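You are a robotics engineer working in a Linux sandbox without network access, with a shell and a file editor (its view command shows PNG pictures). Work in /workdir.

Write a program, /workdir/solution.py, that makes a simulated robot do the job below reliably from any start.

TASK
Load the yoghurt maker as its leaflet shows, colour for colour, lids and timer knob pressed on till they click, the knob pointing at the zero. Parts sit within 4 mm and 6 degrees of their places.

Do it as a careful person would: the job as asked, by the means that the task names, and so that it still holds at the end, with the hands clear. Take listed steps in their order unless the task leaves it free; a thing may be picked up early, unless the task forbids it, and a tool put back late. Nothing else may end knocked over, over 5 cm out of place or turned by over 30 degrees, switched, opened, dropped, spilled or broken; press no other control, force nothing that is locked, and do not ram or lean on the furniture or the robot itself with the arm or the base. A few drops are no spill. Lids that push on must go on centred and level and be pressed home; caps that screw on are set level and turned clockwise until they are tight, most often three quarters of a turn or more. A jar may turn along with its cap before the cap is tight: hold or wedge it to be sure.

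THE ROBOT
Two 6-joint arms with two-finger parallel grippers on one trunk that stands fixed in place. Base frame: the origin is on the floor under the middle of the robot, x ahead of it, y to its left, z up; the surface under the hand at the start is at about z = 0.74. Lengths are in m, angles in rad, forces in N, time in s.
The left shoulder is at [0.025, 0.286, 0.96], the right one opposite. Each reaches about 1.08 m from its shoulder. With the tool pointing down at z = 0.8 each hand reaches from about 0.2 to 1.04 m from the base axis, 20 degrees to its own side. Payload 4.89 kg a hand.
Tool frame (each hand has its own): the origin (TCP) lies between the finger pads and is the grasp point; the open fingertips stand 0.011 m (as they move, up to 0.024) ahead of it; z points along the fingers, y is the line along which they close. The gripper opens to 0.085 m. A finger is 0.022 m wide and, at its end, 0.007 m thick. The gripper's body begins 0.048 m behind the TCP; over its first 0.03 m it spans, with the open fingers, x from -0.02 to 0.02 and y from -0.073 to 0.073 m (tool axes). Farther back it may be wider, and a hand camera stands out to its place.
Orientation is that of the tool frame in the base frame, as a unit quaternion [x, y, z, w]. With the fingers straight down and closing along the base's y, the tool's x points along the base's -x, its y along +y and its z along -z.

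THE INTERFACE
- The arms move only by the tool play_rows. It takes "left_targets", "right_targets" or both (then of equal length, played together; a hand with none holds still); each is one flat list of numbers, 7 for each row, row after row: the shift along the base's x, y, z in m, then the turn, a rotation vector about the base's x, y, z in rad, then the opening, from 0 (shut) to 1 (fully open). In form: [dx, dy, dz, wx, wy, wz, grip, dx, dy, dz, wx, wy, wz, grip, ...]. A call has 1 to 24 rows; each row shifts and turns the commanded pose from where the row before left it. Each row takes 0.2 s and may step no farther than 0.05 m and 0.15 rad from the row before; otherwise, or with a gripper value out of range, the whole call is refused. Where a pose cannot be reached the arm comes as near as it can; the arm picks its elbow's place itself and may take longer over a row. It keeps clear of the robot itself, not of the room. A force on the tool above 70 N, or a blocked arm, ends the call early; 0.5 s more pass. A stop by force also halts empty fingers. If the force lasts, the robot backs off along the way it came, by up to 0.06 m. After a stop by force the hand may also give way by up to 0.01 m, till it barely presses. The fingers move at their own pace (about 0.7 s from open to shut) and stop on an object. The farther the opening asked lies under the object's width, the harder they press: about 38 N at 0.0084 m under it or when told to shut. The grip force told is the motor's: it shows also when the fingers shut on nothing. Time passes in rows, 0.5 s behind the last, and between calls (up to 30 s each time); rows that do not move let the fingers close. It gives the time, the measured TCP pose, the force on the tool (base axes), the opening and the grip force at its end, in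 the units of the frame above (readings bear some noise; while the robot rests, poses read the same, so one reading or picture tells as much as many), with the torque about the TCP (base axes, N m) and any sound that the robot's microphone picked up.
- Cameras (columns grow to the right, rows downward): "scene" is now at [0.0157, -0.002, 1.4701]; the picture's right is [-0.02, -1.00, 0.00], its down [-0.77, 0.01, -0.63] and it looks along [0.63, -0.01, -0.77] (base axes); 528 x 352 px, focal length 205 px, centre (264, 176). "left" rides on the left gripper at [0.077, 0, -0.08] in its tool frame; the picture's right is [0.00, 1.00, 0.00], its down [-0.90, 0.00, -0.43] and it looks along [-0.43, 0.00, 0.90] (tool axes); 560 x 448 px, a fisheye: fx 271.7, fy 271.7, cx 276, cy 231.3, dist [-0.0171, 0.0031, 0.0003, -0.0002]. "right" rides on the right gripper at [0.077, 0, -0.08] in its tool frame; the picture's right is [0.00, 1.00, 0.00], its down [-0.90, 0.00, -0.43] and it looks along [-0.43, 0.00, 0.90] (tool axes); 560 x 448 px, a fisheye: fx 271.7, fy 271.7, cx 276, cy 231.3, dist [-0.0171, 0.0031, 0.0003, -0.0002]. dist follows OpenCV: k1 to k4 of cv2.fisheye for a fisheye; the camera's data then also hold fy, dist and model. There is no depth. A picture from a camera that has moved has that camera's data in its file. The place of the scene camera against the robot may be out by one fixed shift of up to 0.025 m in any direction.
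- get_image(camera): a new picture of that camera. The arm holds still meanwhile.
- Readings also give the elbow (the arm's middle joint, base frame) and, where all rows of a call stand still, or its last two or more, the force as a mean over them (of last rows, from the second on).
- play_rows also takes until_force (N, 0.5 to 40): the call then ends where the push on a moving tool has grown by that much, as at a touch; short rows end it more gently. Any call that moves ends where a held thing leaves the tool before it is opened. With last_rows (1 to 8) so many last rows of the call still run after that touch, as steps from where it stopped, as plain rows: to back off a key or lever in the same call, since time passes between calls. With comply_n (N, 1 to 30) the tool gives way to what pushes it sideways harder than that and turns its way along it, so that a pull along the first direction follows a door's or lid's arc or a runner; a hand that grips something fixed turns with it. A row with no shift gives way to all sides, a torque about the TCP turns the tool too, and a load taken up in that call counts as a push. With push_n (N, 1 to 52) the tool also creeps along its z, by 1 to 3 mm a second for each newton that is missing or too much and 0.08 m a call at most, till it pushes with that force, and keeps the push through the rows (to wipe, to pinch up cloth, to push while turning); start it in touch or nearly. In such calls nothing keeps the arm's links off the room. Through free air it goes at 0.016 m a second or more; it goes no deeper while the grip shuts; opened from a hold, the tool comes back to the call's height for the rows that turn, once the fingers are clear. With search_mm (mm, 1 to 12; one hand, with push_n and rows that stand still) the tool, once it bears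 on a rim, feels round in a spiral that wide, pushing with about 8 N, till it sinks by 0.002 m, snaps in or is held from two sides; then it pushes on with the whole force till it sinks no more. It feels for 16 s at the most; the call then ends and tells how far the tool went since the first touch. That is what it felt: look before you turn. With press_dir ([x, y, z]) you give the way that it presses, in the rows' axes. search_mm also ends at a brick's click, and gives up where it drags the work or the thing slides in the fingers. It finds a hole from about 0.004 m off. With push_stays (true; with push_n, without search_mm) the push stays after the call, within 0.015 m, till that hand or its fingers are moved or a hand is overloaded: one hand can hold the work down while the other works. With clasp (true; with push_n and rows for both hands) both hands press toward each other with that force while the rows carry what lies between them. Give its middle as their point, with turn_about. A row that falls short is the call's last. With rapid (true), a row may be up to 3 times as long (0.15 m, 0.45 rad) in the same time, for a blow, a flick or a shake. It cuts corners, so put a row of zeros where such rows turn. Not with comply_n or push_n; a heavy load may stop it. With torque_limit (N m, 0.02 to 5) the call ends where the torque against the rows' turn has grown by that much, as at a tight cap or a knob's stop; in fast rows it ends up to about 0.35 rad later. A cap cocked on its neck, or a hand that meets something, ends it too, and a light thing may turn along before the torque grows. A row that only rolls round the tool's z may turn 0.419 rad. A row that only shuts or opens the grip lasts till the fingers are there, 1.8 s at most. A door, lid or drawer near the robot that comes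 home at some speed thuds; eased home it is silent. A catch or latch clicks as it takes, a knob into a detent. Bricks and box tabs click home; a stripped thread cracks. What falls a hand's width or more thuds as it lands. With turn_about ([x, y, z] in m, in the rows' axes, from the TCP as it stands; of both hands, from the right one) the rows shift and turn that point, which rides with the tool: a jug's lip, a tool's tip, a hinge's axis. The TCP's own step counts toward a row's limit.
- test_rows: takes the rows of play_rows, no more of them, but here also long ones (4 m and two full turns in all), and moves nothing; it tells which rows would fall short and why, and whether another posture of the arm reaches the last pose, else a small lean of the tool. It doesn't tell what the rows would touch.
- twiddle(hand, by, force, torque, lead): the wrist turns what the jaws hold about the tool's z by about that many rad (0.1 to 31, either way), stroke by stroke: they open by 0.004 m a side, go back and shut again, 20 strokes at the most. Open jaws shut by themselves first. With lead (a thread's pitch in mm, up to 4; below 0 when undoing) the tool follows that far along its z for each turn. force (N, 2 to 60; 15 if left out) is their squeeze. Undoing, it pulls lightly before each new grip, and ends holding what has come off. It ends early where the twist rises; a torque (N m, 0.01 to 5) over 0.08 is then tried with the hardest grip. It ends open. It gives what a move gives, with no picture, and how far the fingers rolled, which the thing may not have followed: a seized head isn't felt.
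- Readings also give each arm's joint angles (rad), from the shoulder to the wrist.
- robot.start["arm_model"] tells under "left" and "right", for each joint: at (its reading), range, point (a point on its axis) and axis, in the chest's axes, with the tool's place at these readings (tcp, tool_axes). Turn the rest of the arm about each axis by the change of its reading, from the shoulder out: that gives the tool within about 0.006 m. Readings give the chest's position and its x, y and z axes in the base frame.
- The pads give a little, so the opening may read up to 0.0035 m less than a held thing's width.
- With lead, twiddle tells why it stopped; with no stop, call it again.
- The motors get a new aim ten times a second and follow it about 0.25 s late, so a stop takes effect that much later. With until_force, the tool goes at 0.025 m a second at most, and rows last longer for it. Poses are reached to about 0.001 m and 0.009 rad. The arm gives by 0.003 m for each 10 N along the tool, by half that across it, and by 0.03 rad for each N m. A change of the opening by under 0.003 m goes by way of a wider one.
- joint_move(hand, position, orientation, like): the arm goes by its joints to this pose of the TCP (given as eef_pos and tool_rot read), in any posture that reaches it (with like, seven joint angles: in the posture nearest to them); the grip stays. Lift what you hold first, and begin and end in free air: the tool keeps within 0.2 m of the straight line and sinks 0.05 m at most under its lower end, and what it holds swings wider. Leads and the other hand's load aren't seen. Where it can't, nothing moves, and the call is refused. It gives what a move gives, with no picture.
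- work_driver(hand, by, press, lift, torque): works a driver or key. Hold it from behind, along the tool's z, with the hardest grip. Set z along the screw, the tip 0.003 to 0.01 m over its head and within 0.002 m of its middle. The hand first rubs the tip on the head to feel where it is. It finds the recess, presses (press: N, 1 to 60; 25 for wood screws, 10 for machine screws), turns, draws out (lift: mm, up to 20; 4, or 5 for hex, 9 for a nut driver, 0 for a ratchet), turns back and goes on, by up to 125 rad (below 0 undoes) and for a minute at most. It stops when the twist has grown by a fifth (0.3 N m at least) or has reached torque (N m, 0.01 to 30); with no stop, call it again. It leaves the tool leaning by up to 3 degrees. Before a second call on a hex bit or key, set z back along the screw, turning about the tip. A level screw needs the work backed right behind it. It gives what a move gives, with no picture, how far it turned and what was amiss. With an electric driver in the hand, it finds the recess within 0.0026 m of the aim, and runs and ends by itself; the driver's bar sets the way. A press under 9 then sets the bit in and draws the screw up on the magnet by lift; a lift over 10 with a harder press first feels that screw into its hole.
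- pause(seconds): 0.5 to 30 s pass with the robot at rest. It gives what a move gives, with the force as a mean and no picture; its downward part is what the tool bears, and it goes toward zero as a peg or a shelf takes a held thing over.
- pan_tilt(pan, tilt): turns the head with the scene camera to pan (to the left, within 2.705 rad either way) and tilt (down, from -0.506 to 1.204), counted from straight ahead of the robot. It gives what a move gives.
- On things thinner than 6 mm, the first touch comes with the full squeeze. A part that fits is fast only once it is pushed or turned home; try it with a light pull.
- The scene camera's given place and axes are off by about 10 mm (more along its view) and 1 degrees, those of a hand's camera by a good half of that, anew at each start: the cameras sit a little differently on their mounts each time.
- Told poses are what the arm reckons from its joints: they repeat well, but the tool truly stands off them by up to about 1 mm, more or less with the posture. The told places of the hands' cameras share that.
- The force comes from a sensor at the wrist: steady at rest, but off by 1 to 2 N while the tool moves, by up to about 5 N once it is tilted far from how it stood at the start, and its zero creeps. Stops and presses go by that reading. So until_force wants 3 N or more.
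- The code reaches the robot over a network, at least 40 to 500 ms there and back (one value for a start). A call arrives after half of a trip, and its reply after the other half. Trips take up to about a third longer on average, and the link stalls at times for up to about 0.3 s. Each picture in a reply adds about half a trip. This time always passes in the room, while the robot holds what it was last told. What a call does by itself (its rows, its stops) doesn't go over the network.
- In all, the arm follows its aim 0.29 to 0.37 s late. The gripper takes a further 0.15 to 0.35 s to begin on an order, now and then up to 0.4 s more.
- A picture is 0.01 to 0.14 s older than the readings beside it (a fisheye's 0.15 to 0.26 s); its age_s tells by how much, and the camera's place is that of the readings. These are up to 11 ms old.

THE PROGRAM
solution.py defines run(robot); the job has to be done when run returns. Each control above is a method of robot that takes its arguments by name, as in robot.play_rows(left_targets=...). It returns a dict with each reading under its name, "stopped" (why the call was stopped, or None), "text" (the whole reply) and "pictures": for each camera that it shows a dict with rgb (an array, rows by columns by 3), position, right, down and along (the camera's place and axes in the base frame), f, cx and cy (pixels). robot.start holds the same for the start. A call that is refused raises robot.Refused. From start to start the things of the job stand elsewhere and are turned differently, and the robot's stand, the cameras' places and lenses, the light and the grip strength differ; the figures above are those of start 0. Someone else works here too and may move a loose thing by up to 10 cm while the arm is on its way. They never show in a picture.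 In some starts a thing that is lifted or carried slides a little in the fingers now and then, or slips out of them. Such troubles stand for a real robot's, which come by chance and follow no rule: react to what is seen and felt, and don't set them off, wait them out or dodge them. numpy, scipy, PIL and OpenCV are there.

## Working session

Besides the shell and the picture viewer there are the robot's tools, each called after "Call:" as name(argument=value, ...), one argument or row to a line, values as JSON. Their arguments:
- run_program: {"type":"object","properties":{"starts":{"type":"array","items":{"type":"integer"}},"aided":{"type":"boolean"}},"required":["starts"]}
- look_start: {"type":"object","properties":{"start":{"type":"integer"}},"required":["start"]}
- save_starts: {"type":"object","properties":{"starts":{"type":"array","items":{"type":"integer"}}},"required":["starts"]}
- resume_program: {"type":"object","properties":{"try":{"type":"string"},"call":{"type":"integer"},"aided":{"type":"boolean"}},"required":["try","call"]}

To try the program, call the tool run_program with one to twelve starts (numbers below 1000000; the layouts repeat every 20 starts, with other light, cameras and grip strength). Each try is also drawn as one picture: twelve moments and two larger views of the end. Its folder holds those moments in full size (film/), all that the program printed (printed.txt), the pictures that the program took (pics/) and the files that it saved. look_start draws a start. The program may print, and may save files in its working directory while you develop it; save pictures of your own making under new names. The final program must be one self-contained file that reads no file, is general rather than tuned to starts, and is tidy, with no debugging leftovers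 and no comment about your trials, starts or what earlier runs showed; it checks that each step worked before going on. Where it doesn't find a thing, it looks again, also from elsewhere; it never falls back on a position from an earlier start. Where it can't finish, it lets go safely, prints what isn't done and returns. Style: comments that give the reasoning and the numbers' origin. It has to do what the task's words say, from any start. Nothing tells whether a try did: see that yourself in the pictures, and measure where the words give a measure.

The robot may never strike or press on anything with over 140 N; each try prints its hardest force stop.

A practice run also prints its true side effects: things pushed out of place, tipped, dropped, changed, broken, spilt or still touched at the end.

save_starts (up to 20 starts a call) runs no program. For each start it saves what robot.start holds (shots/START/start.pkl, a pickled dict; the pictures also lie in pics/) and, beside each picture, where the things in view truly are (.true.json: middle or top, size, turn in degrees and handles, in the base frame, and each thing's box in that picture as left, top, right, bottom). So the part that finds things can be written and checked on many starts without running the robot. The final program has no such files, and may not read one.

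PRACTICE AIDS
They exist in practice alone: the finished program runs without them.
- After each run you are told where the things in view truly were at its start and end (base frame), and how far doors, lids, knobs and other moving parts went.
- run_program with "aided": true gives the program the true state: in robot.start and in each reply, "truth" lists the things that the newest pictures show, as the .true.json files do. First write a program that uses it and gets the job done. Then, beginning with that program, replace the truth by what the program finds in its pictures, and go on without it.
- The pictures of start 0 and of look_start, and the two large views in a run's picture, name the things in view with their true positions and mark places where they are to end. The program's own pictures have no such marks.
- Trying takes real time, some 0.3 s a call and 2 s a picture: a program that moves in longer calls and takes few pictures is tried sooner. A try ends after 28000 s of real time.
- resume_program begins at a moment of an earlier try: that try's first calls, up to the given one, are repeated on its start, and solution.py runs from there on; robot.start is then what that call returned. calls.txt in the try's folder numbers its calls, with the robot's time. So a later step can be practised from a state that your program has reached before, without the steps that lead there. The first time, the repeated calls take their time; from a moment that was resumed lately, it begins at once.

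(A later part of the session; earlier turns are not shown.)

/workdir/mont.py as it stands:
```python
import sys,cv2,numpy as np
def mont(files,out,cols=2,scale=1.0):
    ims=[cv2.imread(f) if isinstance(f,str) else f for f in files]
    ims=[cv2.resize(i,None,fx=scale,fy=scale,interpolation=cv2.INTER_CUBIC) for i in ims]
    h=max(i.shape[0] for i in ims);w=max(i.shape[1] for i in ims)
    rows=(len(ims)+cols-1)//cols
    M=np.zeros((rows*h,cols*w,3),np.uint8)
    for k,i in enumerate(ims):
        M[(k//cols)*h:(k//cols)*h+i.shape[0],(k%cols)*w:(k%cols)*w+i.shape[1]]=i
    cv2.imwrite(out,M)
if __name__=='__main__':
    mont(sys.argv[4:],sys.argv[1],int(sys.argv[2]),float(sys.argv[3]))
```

View /workdir/v/a.png

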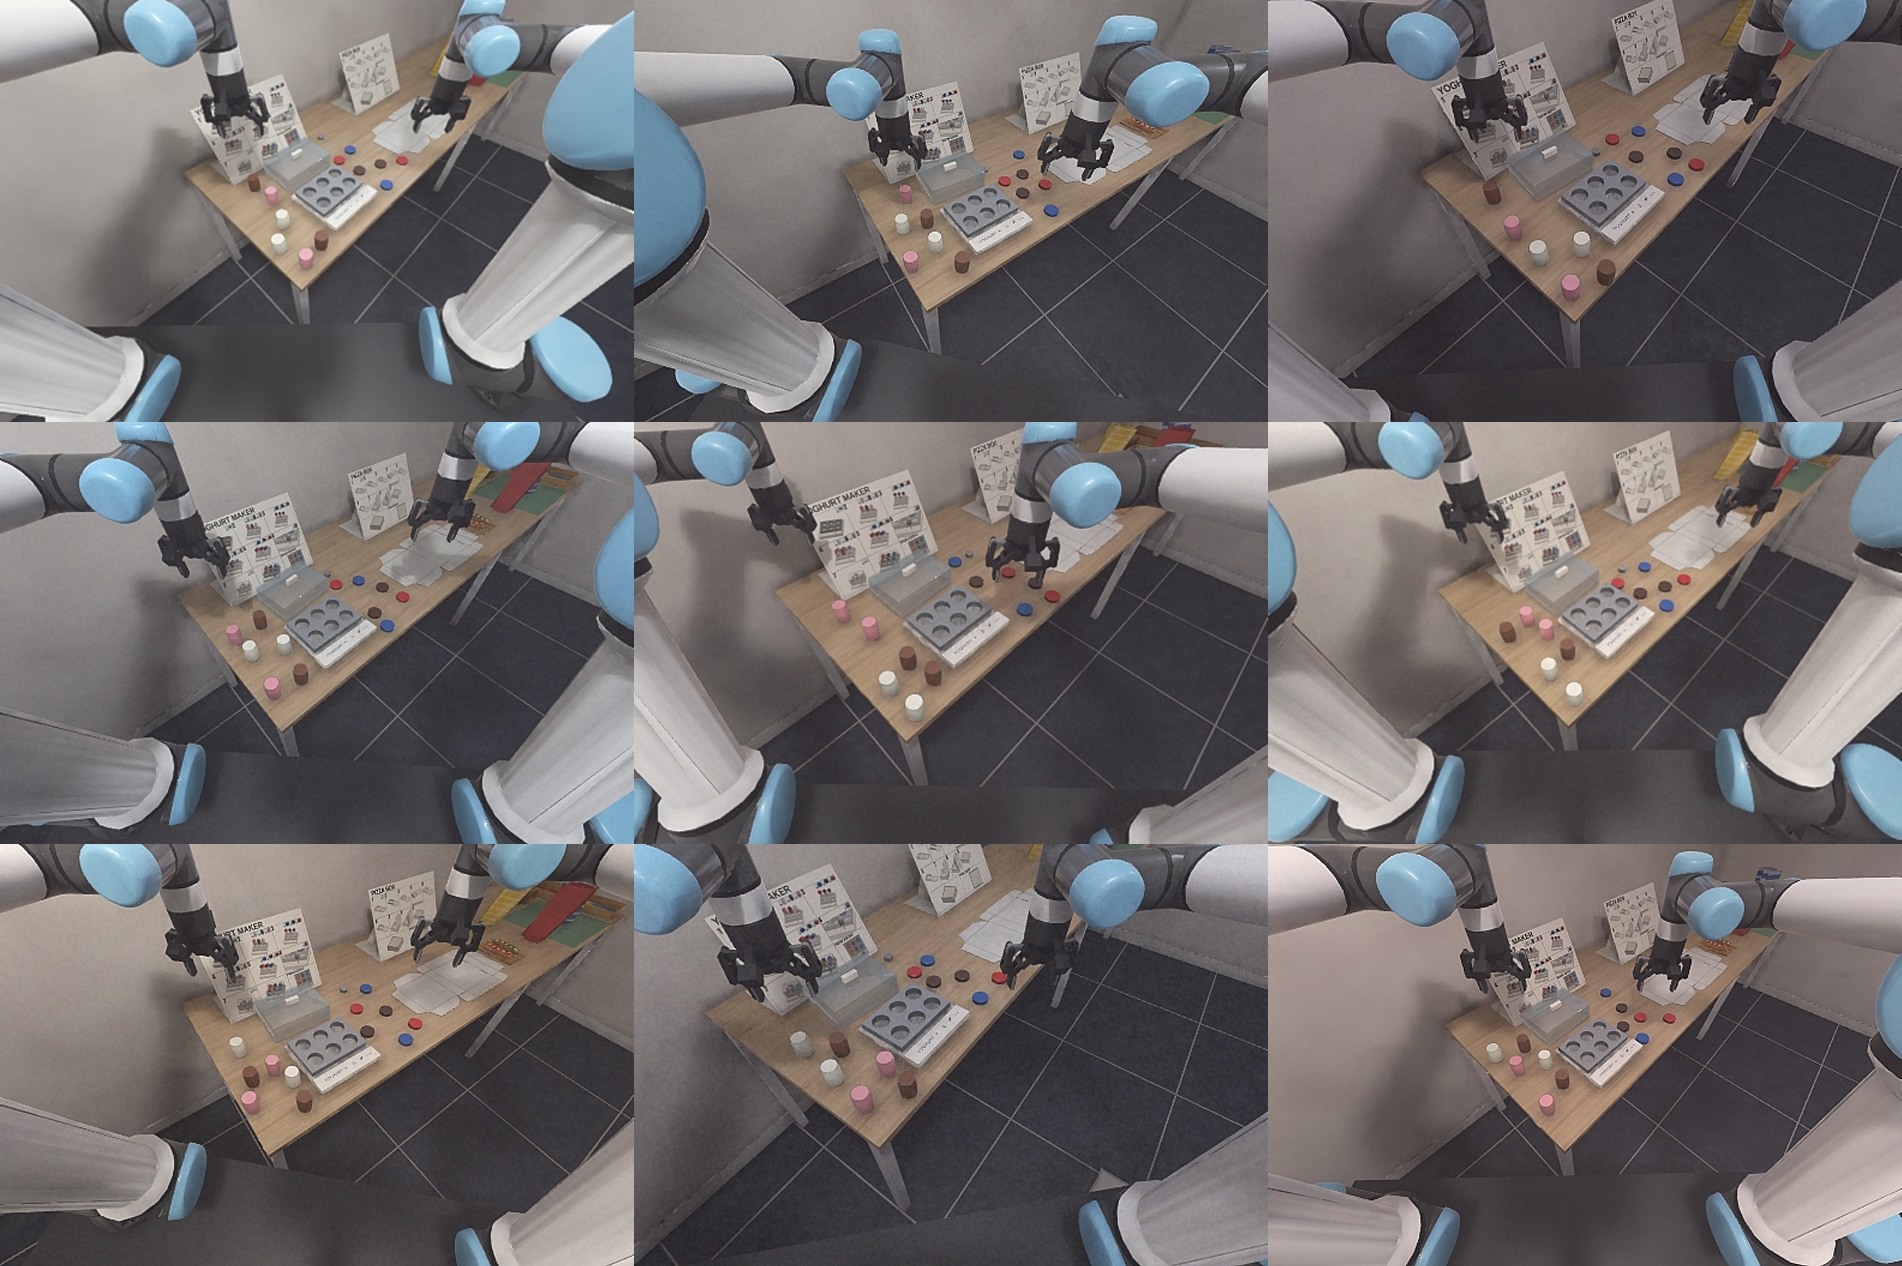

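View /workdir/v/b.png

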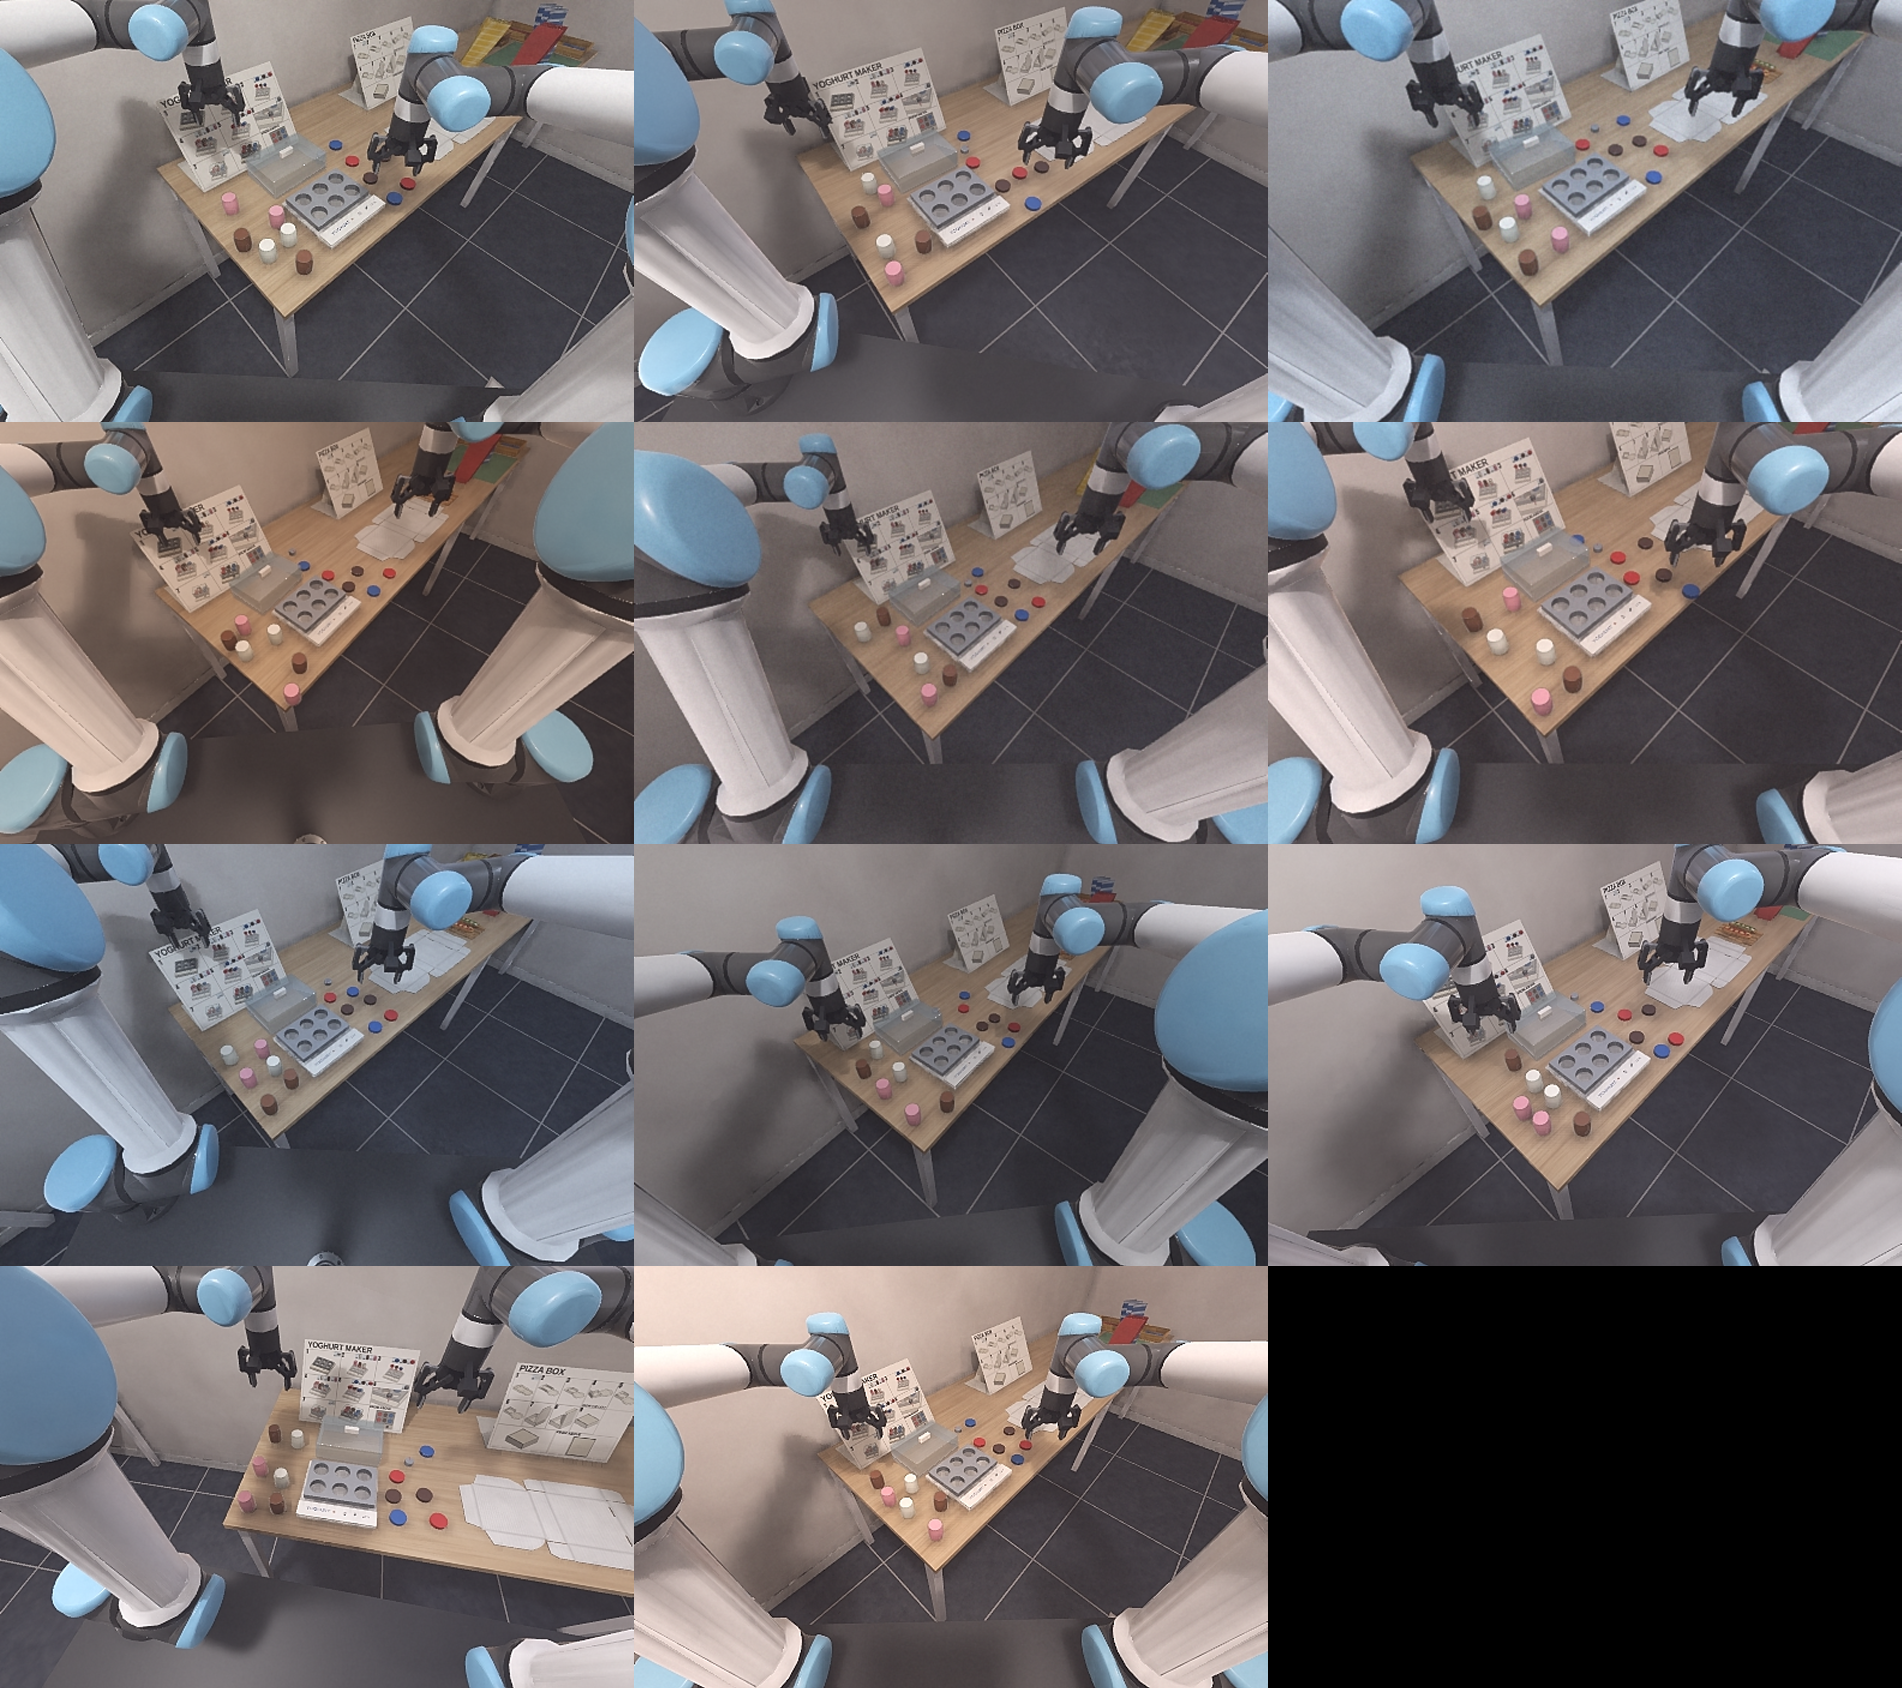

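View /workdir/runs/002_start1/pics/000_scene.png

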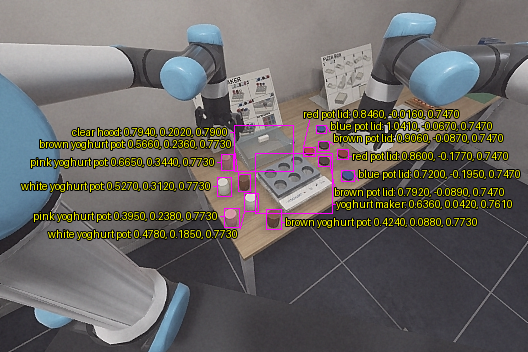

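```bash
cd /workdir; python3 - <<'E'
import json,pickle,numpy as np
names=set()
for s in range(20):
    D={}
    for c in('scene','left','right'):
        for t in json.load(open(f'/workdir/shots/{s}/pics/000_{c}.true.json'))['things']:
            names.add(t['name']); D.setdefault(t['name'],t)
    m=D['yoghurt maker']; a=np.radians(m['yaw']); R=np.array([[np.cos(a),np.sin(a)],[-np.sin(a),np.cos(a)]])
    l=D.get('yoghurt maker leaflet')
    f=lambda t:np.round(R@(np.array(t['centre'][:2])-m['centre'][:2]),3)
    print(s,m['centre'],m['yaw'],'hood',f(D['clear hood']),'knob',f(D['timer knob']) if 'timer knob' in D else None, l and (f(l),l['centre'][2],l['size'],l['yaw'],l['tilt'],l['foot_top_z']))
print(names)
E
python3 mont.py v/a.png 3 1.1 $(for i in 2 4 9 10 13 18; do echo shots/$i/pics/000_left.png; done)
```

```text
0 [0.636, -0.1, 0.761] -45.0 hood [0.008 0.214] knob [0.243 0.305] None
1 [0.636, 0.042, 0.761] -45.0 hood [-0.001  0.225] knob [0.165 0.212] None
2 [0.636, -0.1, 0.761] -45.0 hood [-0.037  0.224] knob [0.137 0.181] (array([-0.   ,  0.445]), 0.873, [0.42, 0.193, 0.265], -45.0, 0, [0.74, 1.005])
3 [0.6, 0.006, 0.761] -45.0 hood [0.013 0.226] knob [0.206 0.239] None
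4 [0.636, -0.029, 0.761] -45.0 hood [0.008 0.226] knob [0.295 0.224] (array([0.021, 0.431]), 0.873, [0.42, 0.193, 0.265], -47.0, 0, [0.74, 1.005])Traceback (most recent call last):
  File "<stdin>", line 8, in <module>
KeyError: 'yoghurt maker'
```

View /workdir/v/a.png

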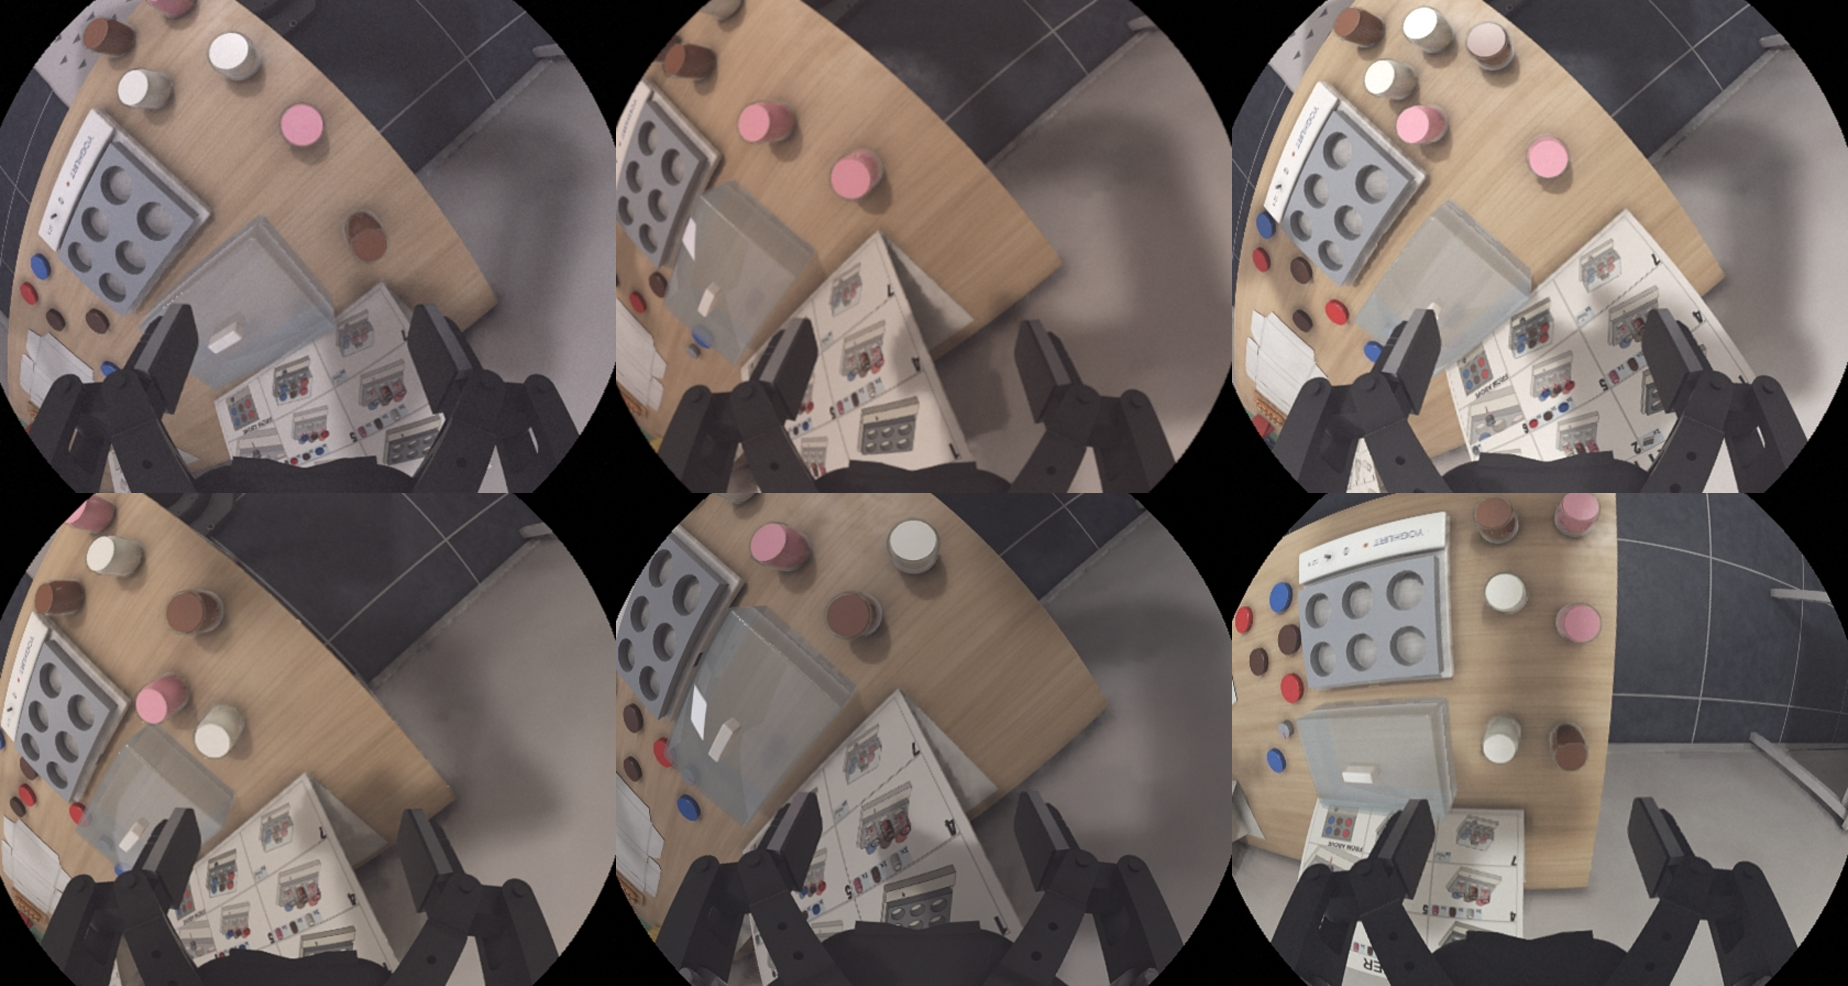

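```bash
cd /workdir; cat > lib0.py <<'E'
import numpy as np, pickle, json
from scipy.spatial.transform import Rotation as Rot
def down(yaw, tilt=0.0):
    R0=np.diag([-1.,1.,-1.])
    return Rot.from_euler('z',yaw).as_matrix()@Rot.from_euler('y',-tilt).as_matrix()@R0
class Arms:
    def __init__(s,robot):
        s.r=robot; s.last=robot.start; s.grip={'left':1.0,'right':1.0}
    def pose(s,h):
        return np.array(s.last[h+'_eef_pos']),Rot.from_quat(s.last[h+'_tool_rot']).as_matrix()
    def play(s,h,rows,**kw):
        s.last=s.r.play_rows(**{h+'_targets':[float(x) for r in rows for x in r]},**kw)
        return s.last
    def move(s,h,p,R=None,grip=None,step=0.04,turn=0.14,**kw):
        p0,R0=s.pose(h)
        if grip is not None: s.grip[h]=grip
        d=np.array(p)-p0; w=Rot.from_matrix(R@R0.T).as_rotvec() if R is not None else np.zeros(3)
        n=max(1,int(np.ceil(max(np.linalg.norm(d)/step,np.linalg.norm(w)/turn))))
        row=list(d/n)+list(w/n)+[s.grip[h]]
        while n>0:
            k=min(n,24); n-=k
            r=s.play(h,[row]*k,**kw)
            if r['stopped']: print('stopped',r['stopped']); break
        p1,R1=s.pose(h)
        print('move',h,np.round(p,4),'err',np.round((p1-p)*1000,1),'rot',R is not None and np.round(Rot.from_matrix(R@R1.T).as_rotvec(),4),list(r.get('pictures',{}) or {}))
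        return r
    def pic(s,c):
        r=s.r.get_image(camera=c)
        return r
E
cat lib0.py > solution.py; cat >> solution.py <<'E'
def run(robot):
    A=Arms(robot)
    T={t['name']:t for t in robot.start['truth']}
    print(robot.start['truth'])
    m=T['yoghurt maker']; a=np.radians(m['yaw']); c=np.array(m['centre']); c[2]=0
    ex=np.array([np.cos(a),np.sin(a),0]); ey=np.array([-np.sin(a),np.cos(a),0]); ez=np.array([0,0,1.])
    yaw=a+np.pi/2
    P=lambda x,y,z:c+x*ex+y*ey+z*ez
    A.move('right',[0.5,-0.5,1.1])
    h='left'
    r=A.move(h,P(0,0.05,1.05),down(yaw)); print(r['text'])
    r=A.pic(h); print(r['text']); print(r.keys())
    A.move(h,P(0,0.26,1.02),down(yaw,0.9)); A.pic(h)
    for x in (-0.13,0,0.13):
        A.move(h,P(x,0.36,1.02),down(yaw,0.8)); A.pic(h)
    for x in (0.13,0,-0.13):
        A.move(h,P(x,0.34,0.93),down(yaw,0.7)); A.pic(h)
    A.move(h,P(0,0.2,1.0),down(yaw)); 
    A.move(h,P(0,0.25,0.92),down(yaw)); A.pic(h)
    A.move(h,P(0,0.05,0.92),down(yaw)); A.pic(h)
    A.move(h,P(0,0.05,0.85),down(yaw)); A.pic(h)
    A.move(h,P(0.07,-0.04,0.82),down(yaw)); A.pic(h)
    A.move(h,P(0.07,-0.08,0.81),down(yaw)); A.pic(h)
    A.move(h,P(0.07,-0.08,0.95),down(yaw))
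    k=np.array(T['timer knob']['centre'])
    A.move(h,k+[0,0,0.2],down(yaw))
    A.move(h,k+ey*0.03+[0,0,0.06],down(yaw)); A.pic(h)
    A.move(h,k+[0,0,0.03],down(yaw)); A.pic(h)
    A.move(h,k+[0,0,0.2],down(yaw))
E
```

```text
(no output)
```

Call:
run_program(
  starts=[18],
  aided=true,
)

```text
start 18: the program ran to its end; ended at 51 s after 35 calls; force stops 0; side effects: none; picture: runs/003_start18/film.png
truly, at the start (base frame, m): pink yoghurt pot middle [0.379, 0.312, 0.773], turned -30.0 degrees; brown yoghurt pot middle [0.389, 0.216, 0.773], turned 102.0 degrees; white yoghurt pot middle [0.676, 0.215, 0.773], turned 143.0 degrees; pink yoghurt pot middle [0.523, 0.313, 0.773], turned -37.0 degrees; brown yoghurt pot middle [0.688, 0.306, 0.773], turned 82.0 degrees; white yoghurt pot middle [0.486, 0.227, 0.773], turned 69.0 degrees; clear hood middle [0.7, 0.02, 0.79], turned 89.0 degrees; red pot lid middle [0.583, -0.159, 0.747], turned 86.0 degrees; brown pot lid middle [0.521, -0.247, 0.747], turned 132.0 degrees; blue pot lid middle [0.421, -0.16, 0.747], turned -149.0 degrees; red pot lid middle [0.431, -0.283, 0.747], turned 145.0 degrees; brown pot lid middle [0.499, -0.146, 0.747], turned -1.0 degrees; blue pot lid middle [0.725, -0.271, 0.747], turned -61.0 degrees; timer knob middle [0.658, -0.202, 0.749], turned -176.0 degrees; yoghurt maker middle [0.479, 0.03, 0.761], turned -90.0 degrees; pizza box lid flap middle [0.516, -0.392, 0.741], turned to 0.0 degrees (shut 90.0, open 0.0)
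truly, at the end (base frame, m): brown yoghurt pot middle [0.389, 0.216, 0.773], turned 102.0 degrees; white yoghurt pot middle [0.676, 0.215, 0.773], turned 143.0 degrees; pink yoghurt pot middle [0.523, 0.313, 0.773], turned -37.0 degrees; brown yoghurt pot middle [0.688, 0.306, 0.773], turned 82.0 degrees; white yoghurt pot middle [0.486, 0.227, 0.773], turned 69.0 degrees; clear hood middle [0.7, 0.02, 0.79], turned 89.0 degrees; red pot lid middle [0.583, -0.159, 0.747], turned 86.0 degrees; brown pot lid middle [0.521, -0.247, 0.747], turned 132.0 degrees; blue pot lid middle [0.421, -0.16, 0.747], turned -149.0 degrees; red pot lid middle [0.431, -0.283, 0.747], turned 145.0 degrees; brown pot lid middle [0.499, -0.146, 0.747], turned -1.0 degrees; blue pot lid middle [0.725, -0.271, 0.747], turned -61.0 degrees; timer knob middle [0.658, -0.202, 0.749], turned -176.0 degrees; pizza box lid flap middle [0.516, -0.392, 0.741], turned to 0.0 degrees (shut 90.0, open 0.0); yoghurt maker middle [0.479, 0.03, 0.761], turned -90.0 degrees; yoghurt maker leaflet middle [0.909, 0.03, 0.873], turned -91.0 degrees
truly, parts that move: pizza box lid flap turns from 90 (shut) to 0 (open) degrees: 0 at the start, 0 to 0 on the way, 0 at the end; pizza box lid turns from 90 (shut) to 0 (open) degrees: 0 at the start, 0 to 0 on the way, 0 at the end; pizza box left lid wing turns from 90 (shut) to 0 (open) degrees: 0 at the start, 0 to 0 on the way, 0 at the end; pizza box right lid wing turns from 90 (shut) to 0 (open) degrees: 0 at the start, 0 to 0 on the way, 0 at the end
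5  1.1] err [-0.6  0.   0.3] rot False []
move left [0.529 0.03  1.05 ] err [-0.3 -0.7  0.2] rot [-0.004  0.     0.   ] []
time: 4.9
left_eef_pos: [0.5287, 0.0293, 1.0502]
left_tool_rot: [0.0, 1.0, 0.002, 0.0]
left_wrist_force: [-0.2, 0.7, 0.2]
left_wrist_torque: [-0.11, -0.01, 0.02]
left_finger_gap: 0.0851
left_grasp_force: 0.2
left_joint angles: [0.475, 0.265, 0.0, 1.506, 1.77, 1.574, 0.475]
left_elbow: [0.156, 0.3631, 1.3699]
right_eef_pos: [0.4997, -0.4997, 1.1002]
right_tool_rot: [0.0, 1.0, 0.0, 0.0]
right_wrist_force: [-1.0, 0.3, -0.5]
right_wrist_torque: [-0.05, -0.15, 0.0]
right_finger_gap: 0.0851
right_grasp_force: 0.0
right_joint angles: [-0.483, -0.15, 0.0, 1.817, 1.667, 1.571, -0.483]
right_elbow: [0.007, -0.3838, 1.38]
left joints allow a turn about the tool's z of: [3.491, -2.443]
chest position: [-0.0003, -0.0, 0.9599]
chest axes: [[1.0, -0.0001, 0.0], [0.0001, 1.0, 0.0], [0.0, 0.0, 1.0]]
head pan, tilt: [0.173, 0.929]
taken
dict_keys(['stopped', 'text', 'taken', 'truth', 'pictures'])
move left [0.739 0.03  1.02 ] err [0.  0.3 0. ] rot [ 0.0018 -0.004   0.0009] []
move left [0.839 0.16  1.02 ] err [-0.2 -0.4  0. ] rot [ 0.0045  0.003  -0.0003] []
move left [0.839 0.03  1.02 ] err [-0.1 -0.  -0.5] rot [ 0.0034  0.003  -0.0029] []
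move left [ 0.839 -0.1    1.02 ] err [0.8 1.2 0.4] rot [-0.0068 -0.0007  0.0058] []
move left [ 0.819 -0.1    0.93 ] err [-0.2 -1.1 -0.1] rot [ 0.0026  0.0023 -0.0012] []
move left [0.819 0.03  0.93 ] err [-0.4 -0.   0. ] rot [-0.0007 -0.0021  0.0019] []
move left [0.819 0.16  0.93 ] err [-0.2  0.1 -0.1] rot [-0.0033 -0.004   0.0031] []
move left [0.679 0.03  1.   ] err [-0.7 -0.   0.6] rot [-0.004  0.006 -0.006] []
move left [0.729 0.03  0.92 ] err [ 0.9 -0.2 -0.1] rot [ 0.    -0.002  0.002] []
move left [0.529 0.03  0.92 ] err [-0.7  0.2 -0.7] rot [0.    0.    0.004] []
move left [0.529 0.03  0.85 ] err [0.3 0.1 0. ] rot [ 0.     0.    -0.004] []
move left [ 0.439 -0.04   0.82 ] err [ 0.2 -0.5  0.4] rot [-0.002  0.002 -0.004] []
move left [ 0.399 -0.04   0.81 ] err [-0.1 -0.1 -0.5] rot [0.    0.002 0.004] []
move left [ 0.399 -0.04   0.95 ] err [0.  0.1 0.2] rot [ 0.006 -0.006  0.004] []
move left [ 0.658 -0.202  0.949] err [ 0.5 -0.2 -0. ] rot [-0.004 -0.004 -0.006] []
move left [ 0.688 -0.202  0.809] err [-0.1 -0.7  0. ] rot [0.004 0.006 0.004] []
move left [ 0.658 -0.202  0.779] err [-0.3  0.6 -0.2] rot [ 0.004  0.006 -0.006] []
move left [ 0.658 -0.202  0.949] err [ 0.4 -0.4 -0.2] rot [-0.002 -0.004  0.004] []
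```

```bash
cd /workdir; ls runs/003_start18 runs/003_start18/*/; cat runs/003_start18/calls.txt | head -20; R=runs/003_start18/pics; ls $R/*left.png
```

```text
runs/003_start18:
calls.txt
film
film.png
pics
printed.txt
solution.py

runs/003_start18/film/:
00_0s.png
01_5s.png
02_11s.png
03_16s.png
04_22s.png
05_28s.png
06_28s.png
07_33s.png
08_39s.png
09_44s.png
10_51s.png
11_51s.png

runs/003_start18/pics/:
000_left.json
000_left.png
000_right.json
000_right.png
000_scene.json
000_scene.png
003_left.json
003_left.png
006_left.json
006_left.png
009_left.json
009_left.png
011_left.json
011_left.png
014_left.json
014_left.png
016_left.json
016_left.png
019_left.json
019_left.png
021_left.json
021_left.png
025_left.json
025_left.png
027_left.json
027_left.png
030_left.json
030_left.png
032_left.json
032_left.png
035_left.json
035_left.png
040_left.json
040_left.png
042_left.json
042_left.png
1 2.7 s play_rows
2 4.9 s play_rows
3 5.3 s get_image
4 8.0 s play_rows
5 8.4 s get_image
6 10.7 s play_rows
7 11.1 s get_image
8 13.1 s play_rows
9 13.5 s get_image
10 16.5 s play_rows
11 16.9 s get_image
12 19.6 s play_rows
13 20.1 s get_image
14 22.1 s play_rows
15 22.5 s get_image
16 24.6 s play_rows
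17 25.0 s get_image
18 27.6 s play_rows
19 29.5 s play_rows
20 29.9 s get_image
runs/003_start18/pics/000_left.png
runs/003_start18/pics/003_left.png
runs/003_start18/pics/006_left.png
runs/003_start18/pics/009_left.png
runs/003_start18/pics/011_left.png
runs/003_start18/pics/014_left.png
runs/003_start18/pics/016_left.png
runs/003_start18/pics/019_left.png
runs/003_start18/pics/021_left.png
runs/003_start18/pics/025_left.png
runs/003_start18/pics/027_left.png
runs/003_start18/pics/030_left.png
runs/003_start18/pics/032_left.png
runs/003_start18/pics/035_left.png
runs/003_start18/pics/040_left.png
runs/003_start18/pics/042_left.png
```

View /workdir/runs/003_start18/film.png

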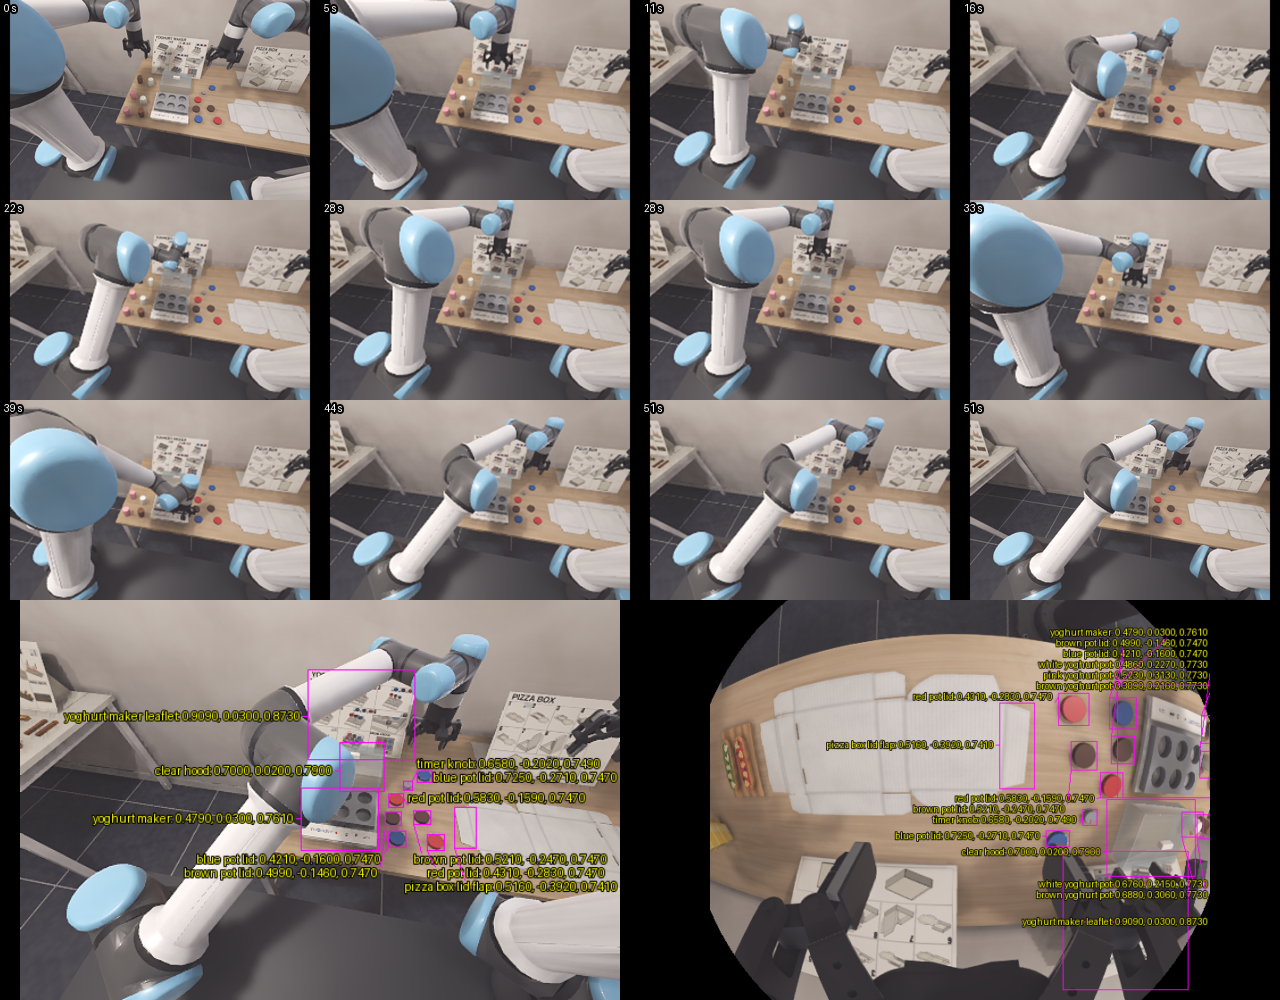

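```bash
cd /workdir; python3 - <<'E'
import cv2
from mont import mont
R='runs/003_start18/pics/'
f=lambda n:cv2.imread(R+f'{n:03d}_left.png')[::-1,::-1]
mont([f(n) for n in (6,9,11,14)],'v/a.png',2,1.7)
mont([f(n) for n in (21,19,16,25)],'v/b.png',2,1.7)
mont([f(n) for n in (27,30,32,35,40,42)],'v/c.png',3,1.2)
E
```

```text
(no output)
```

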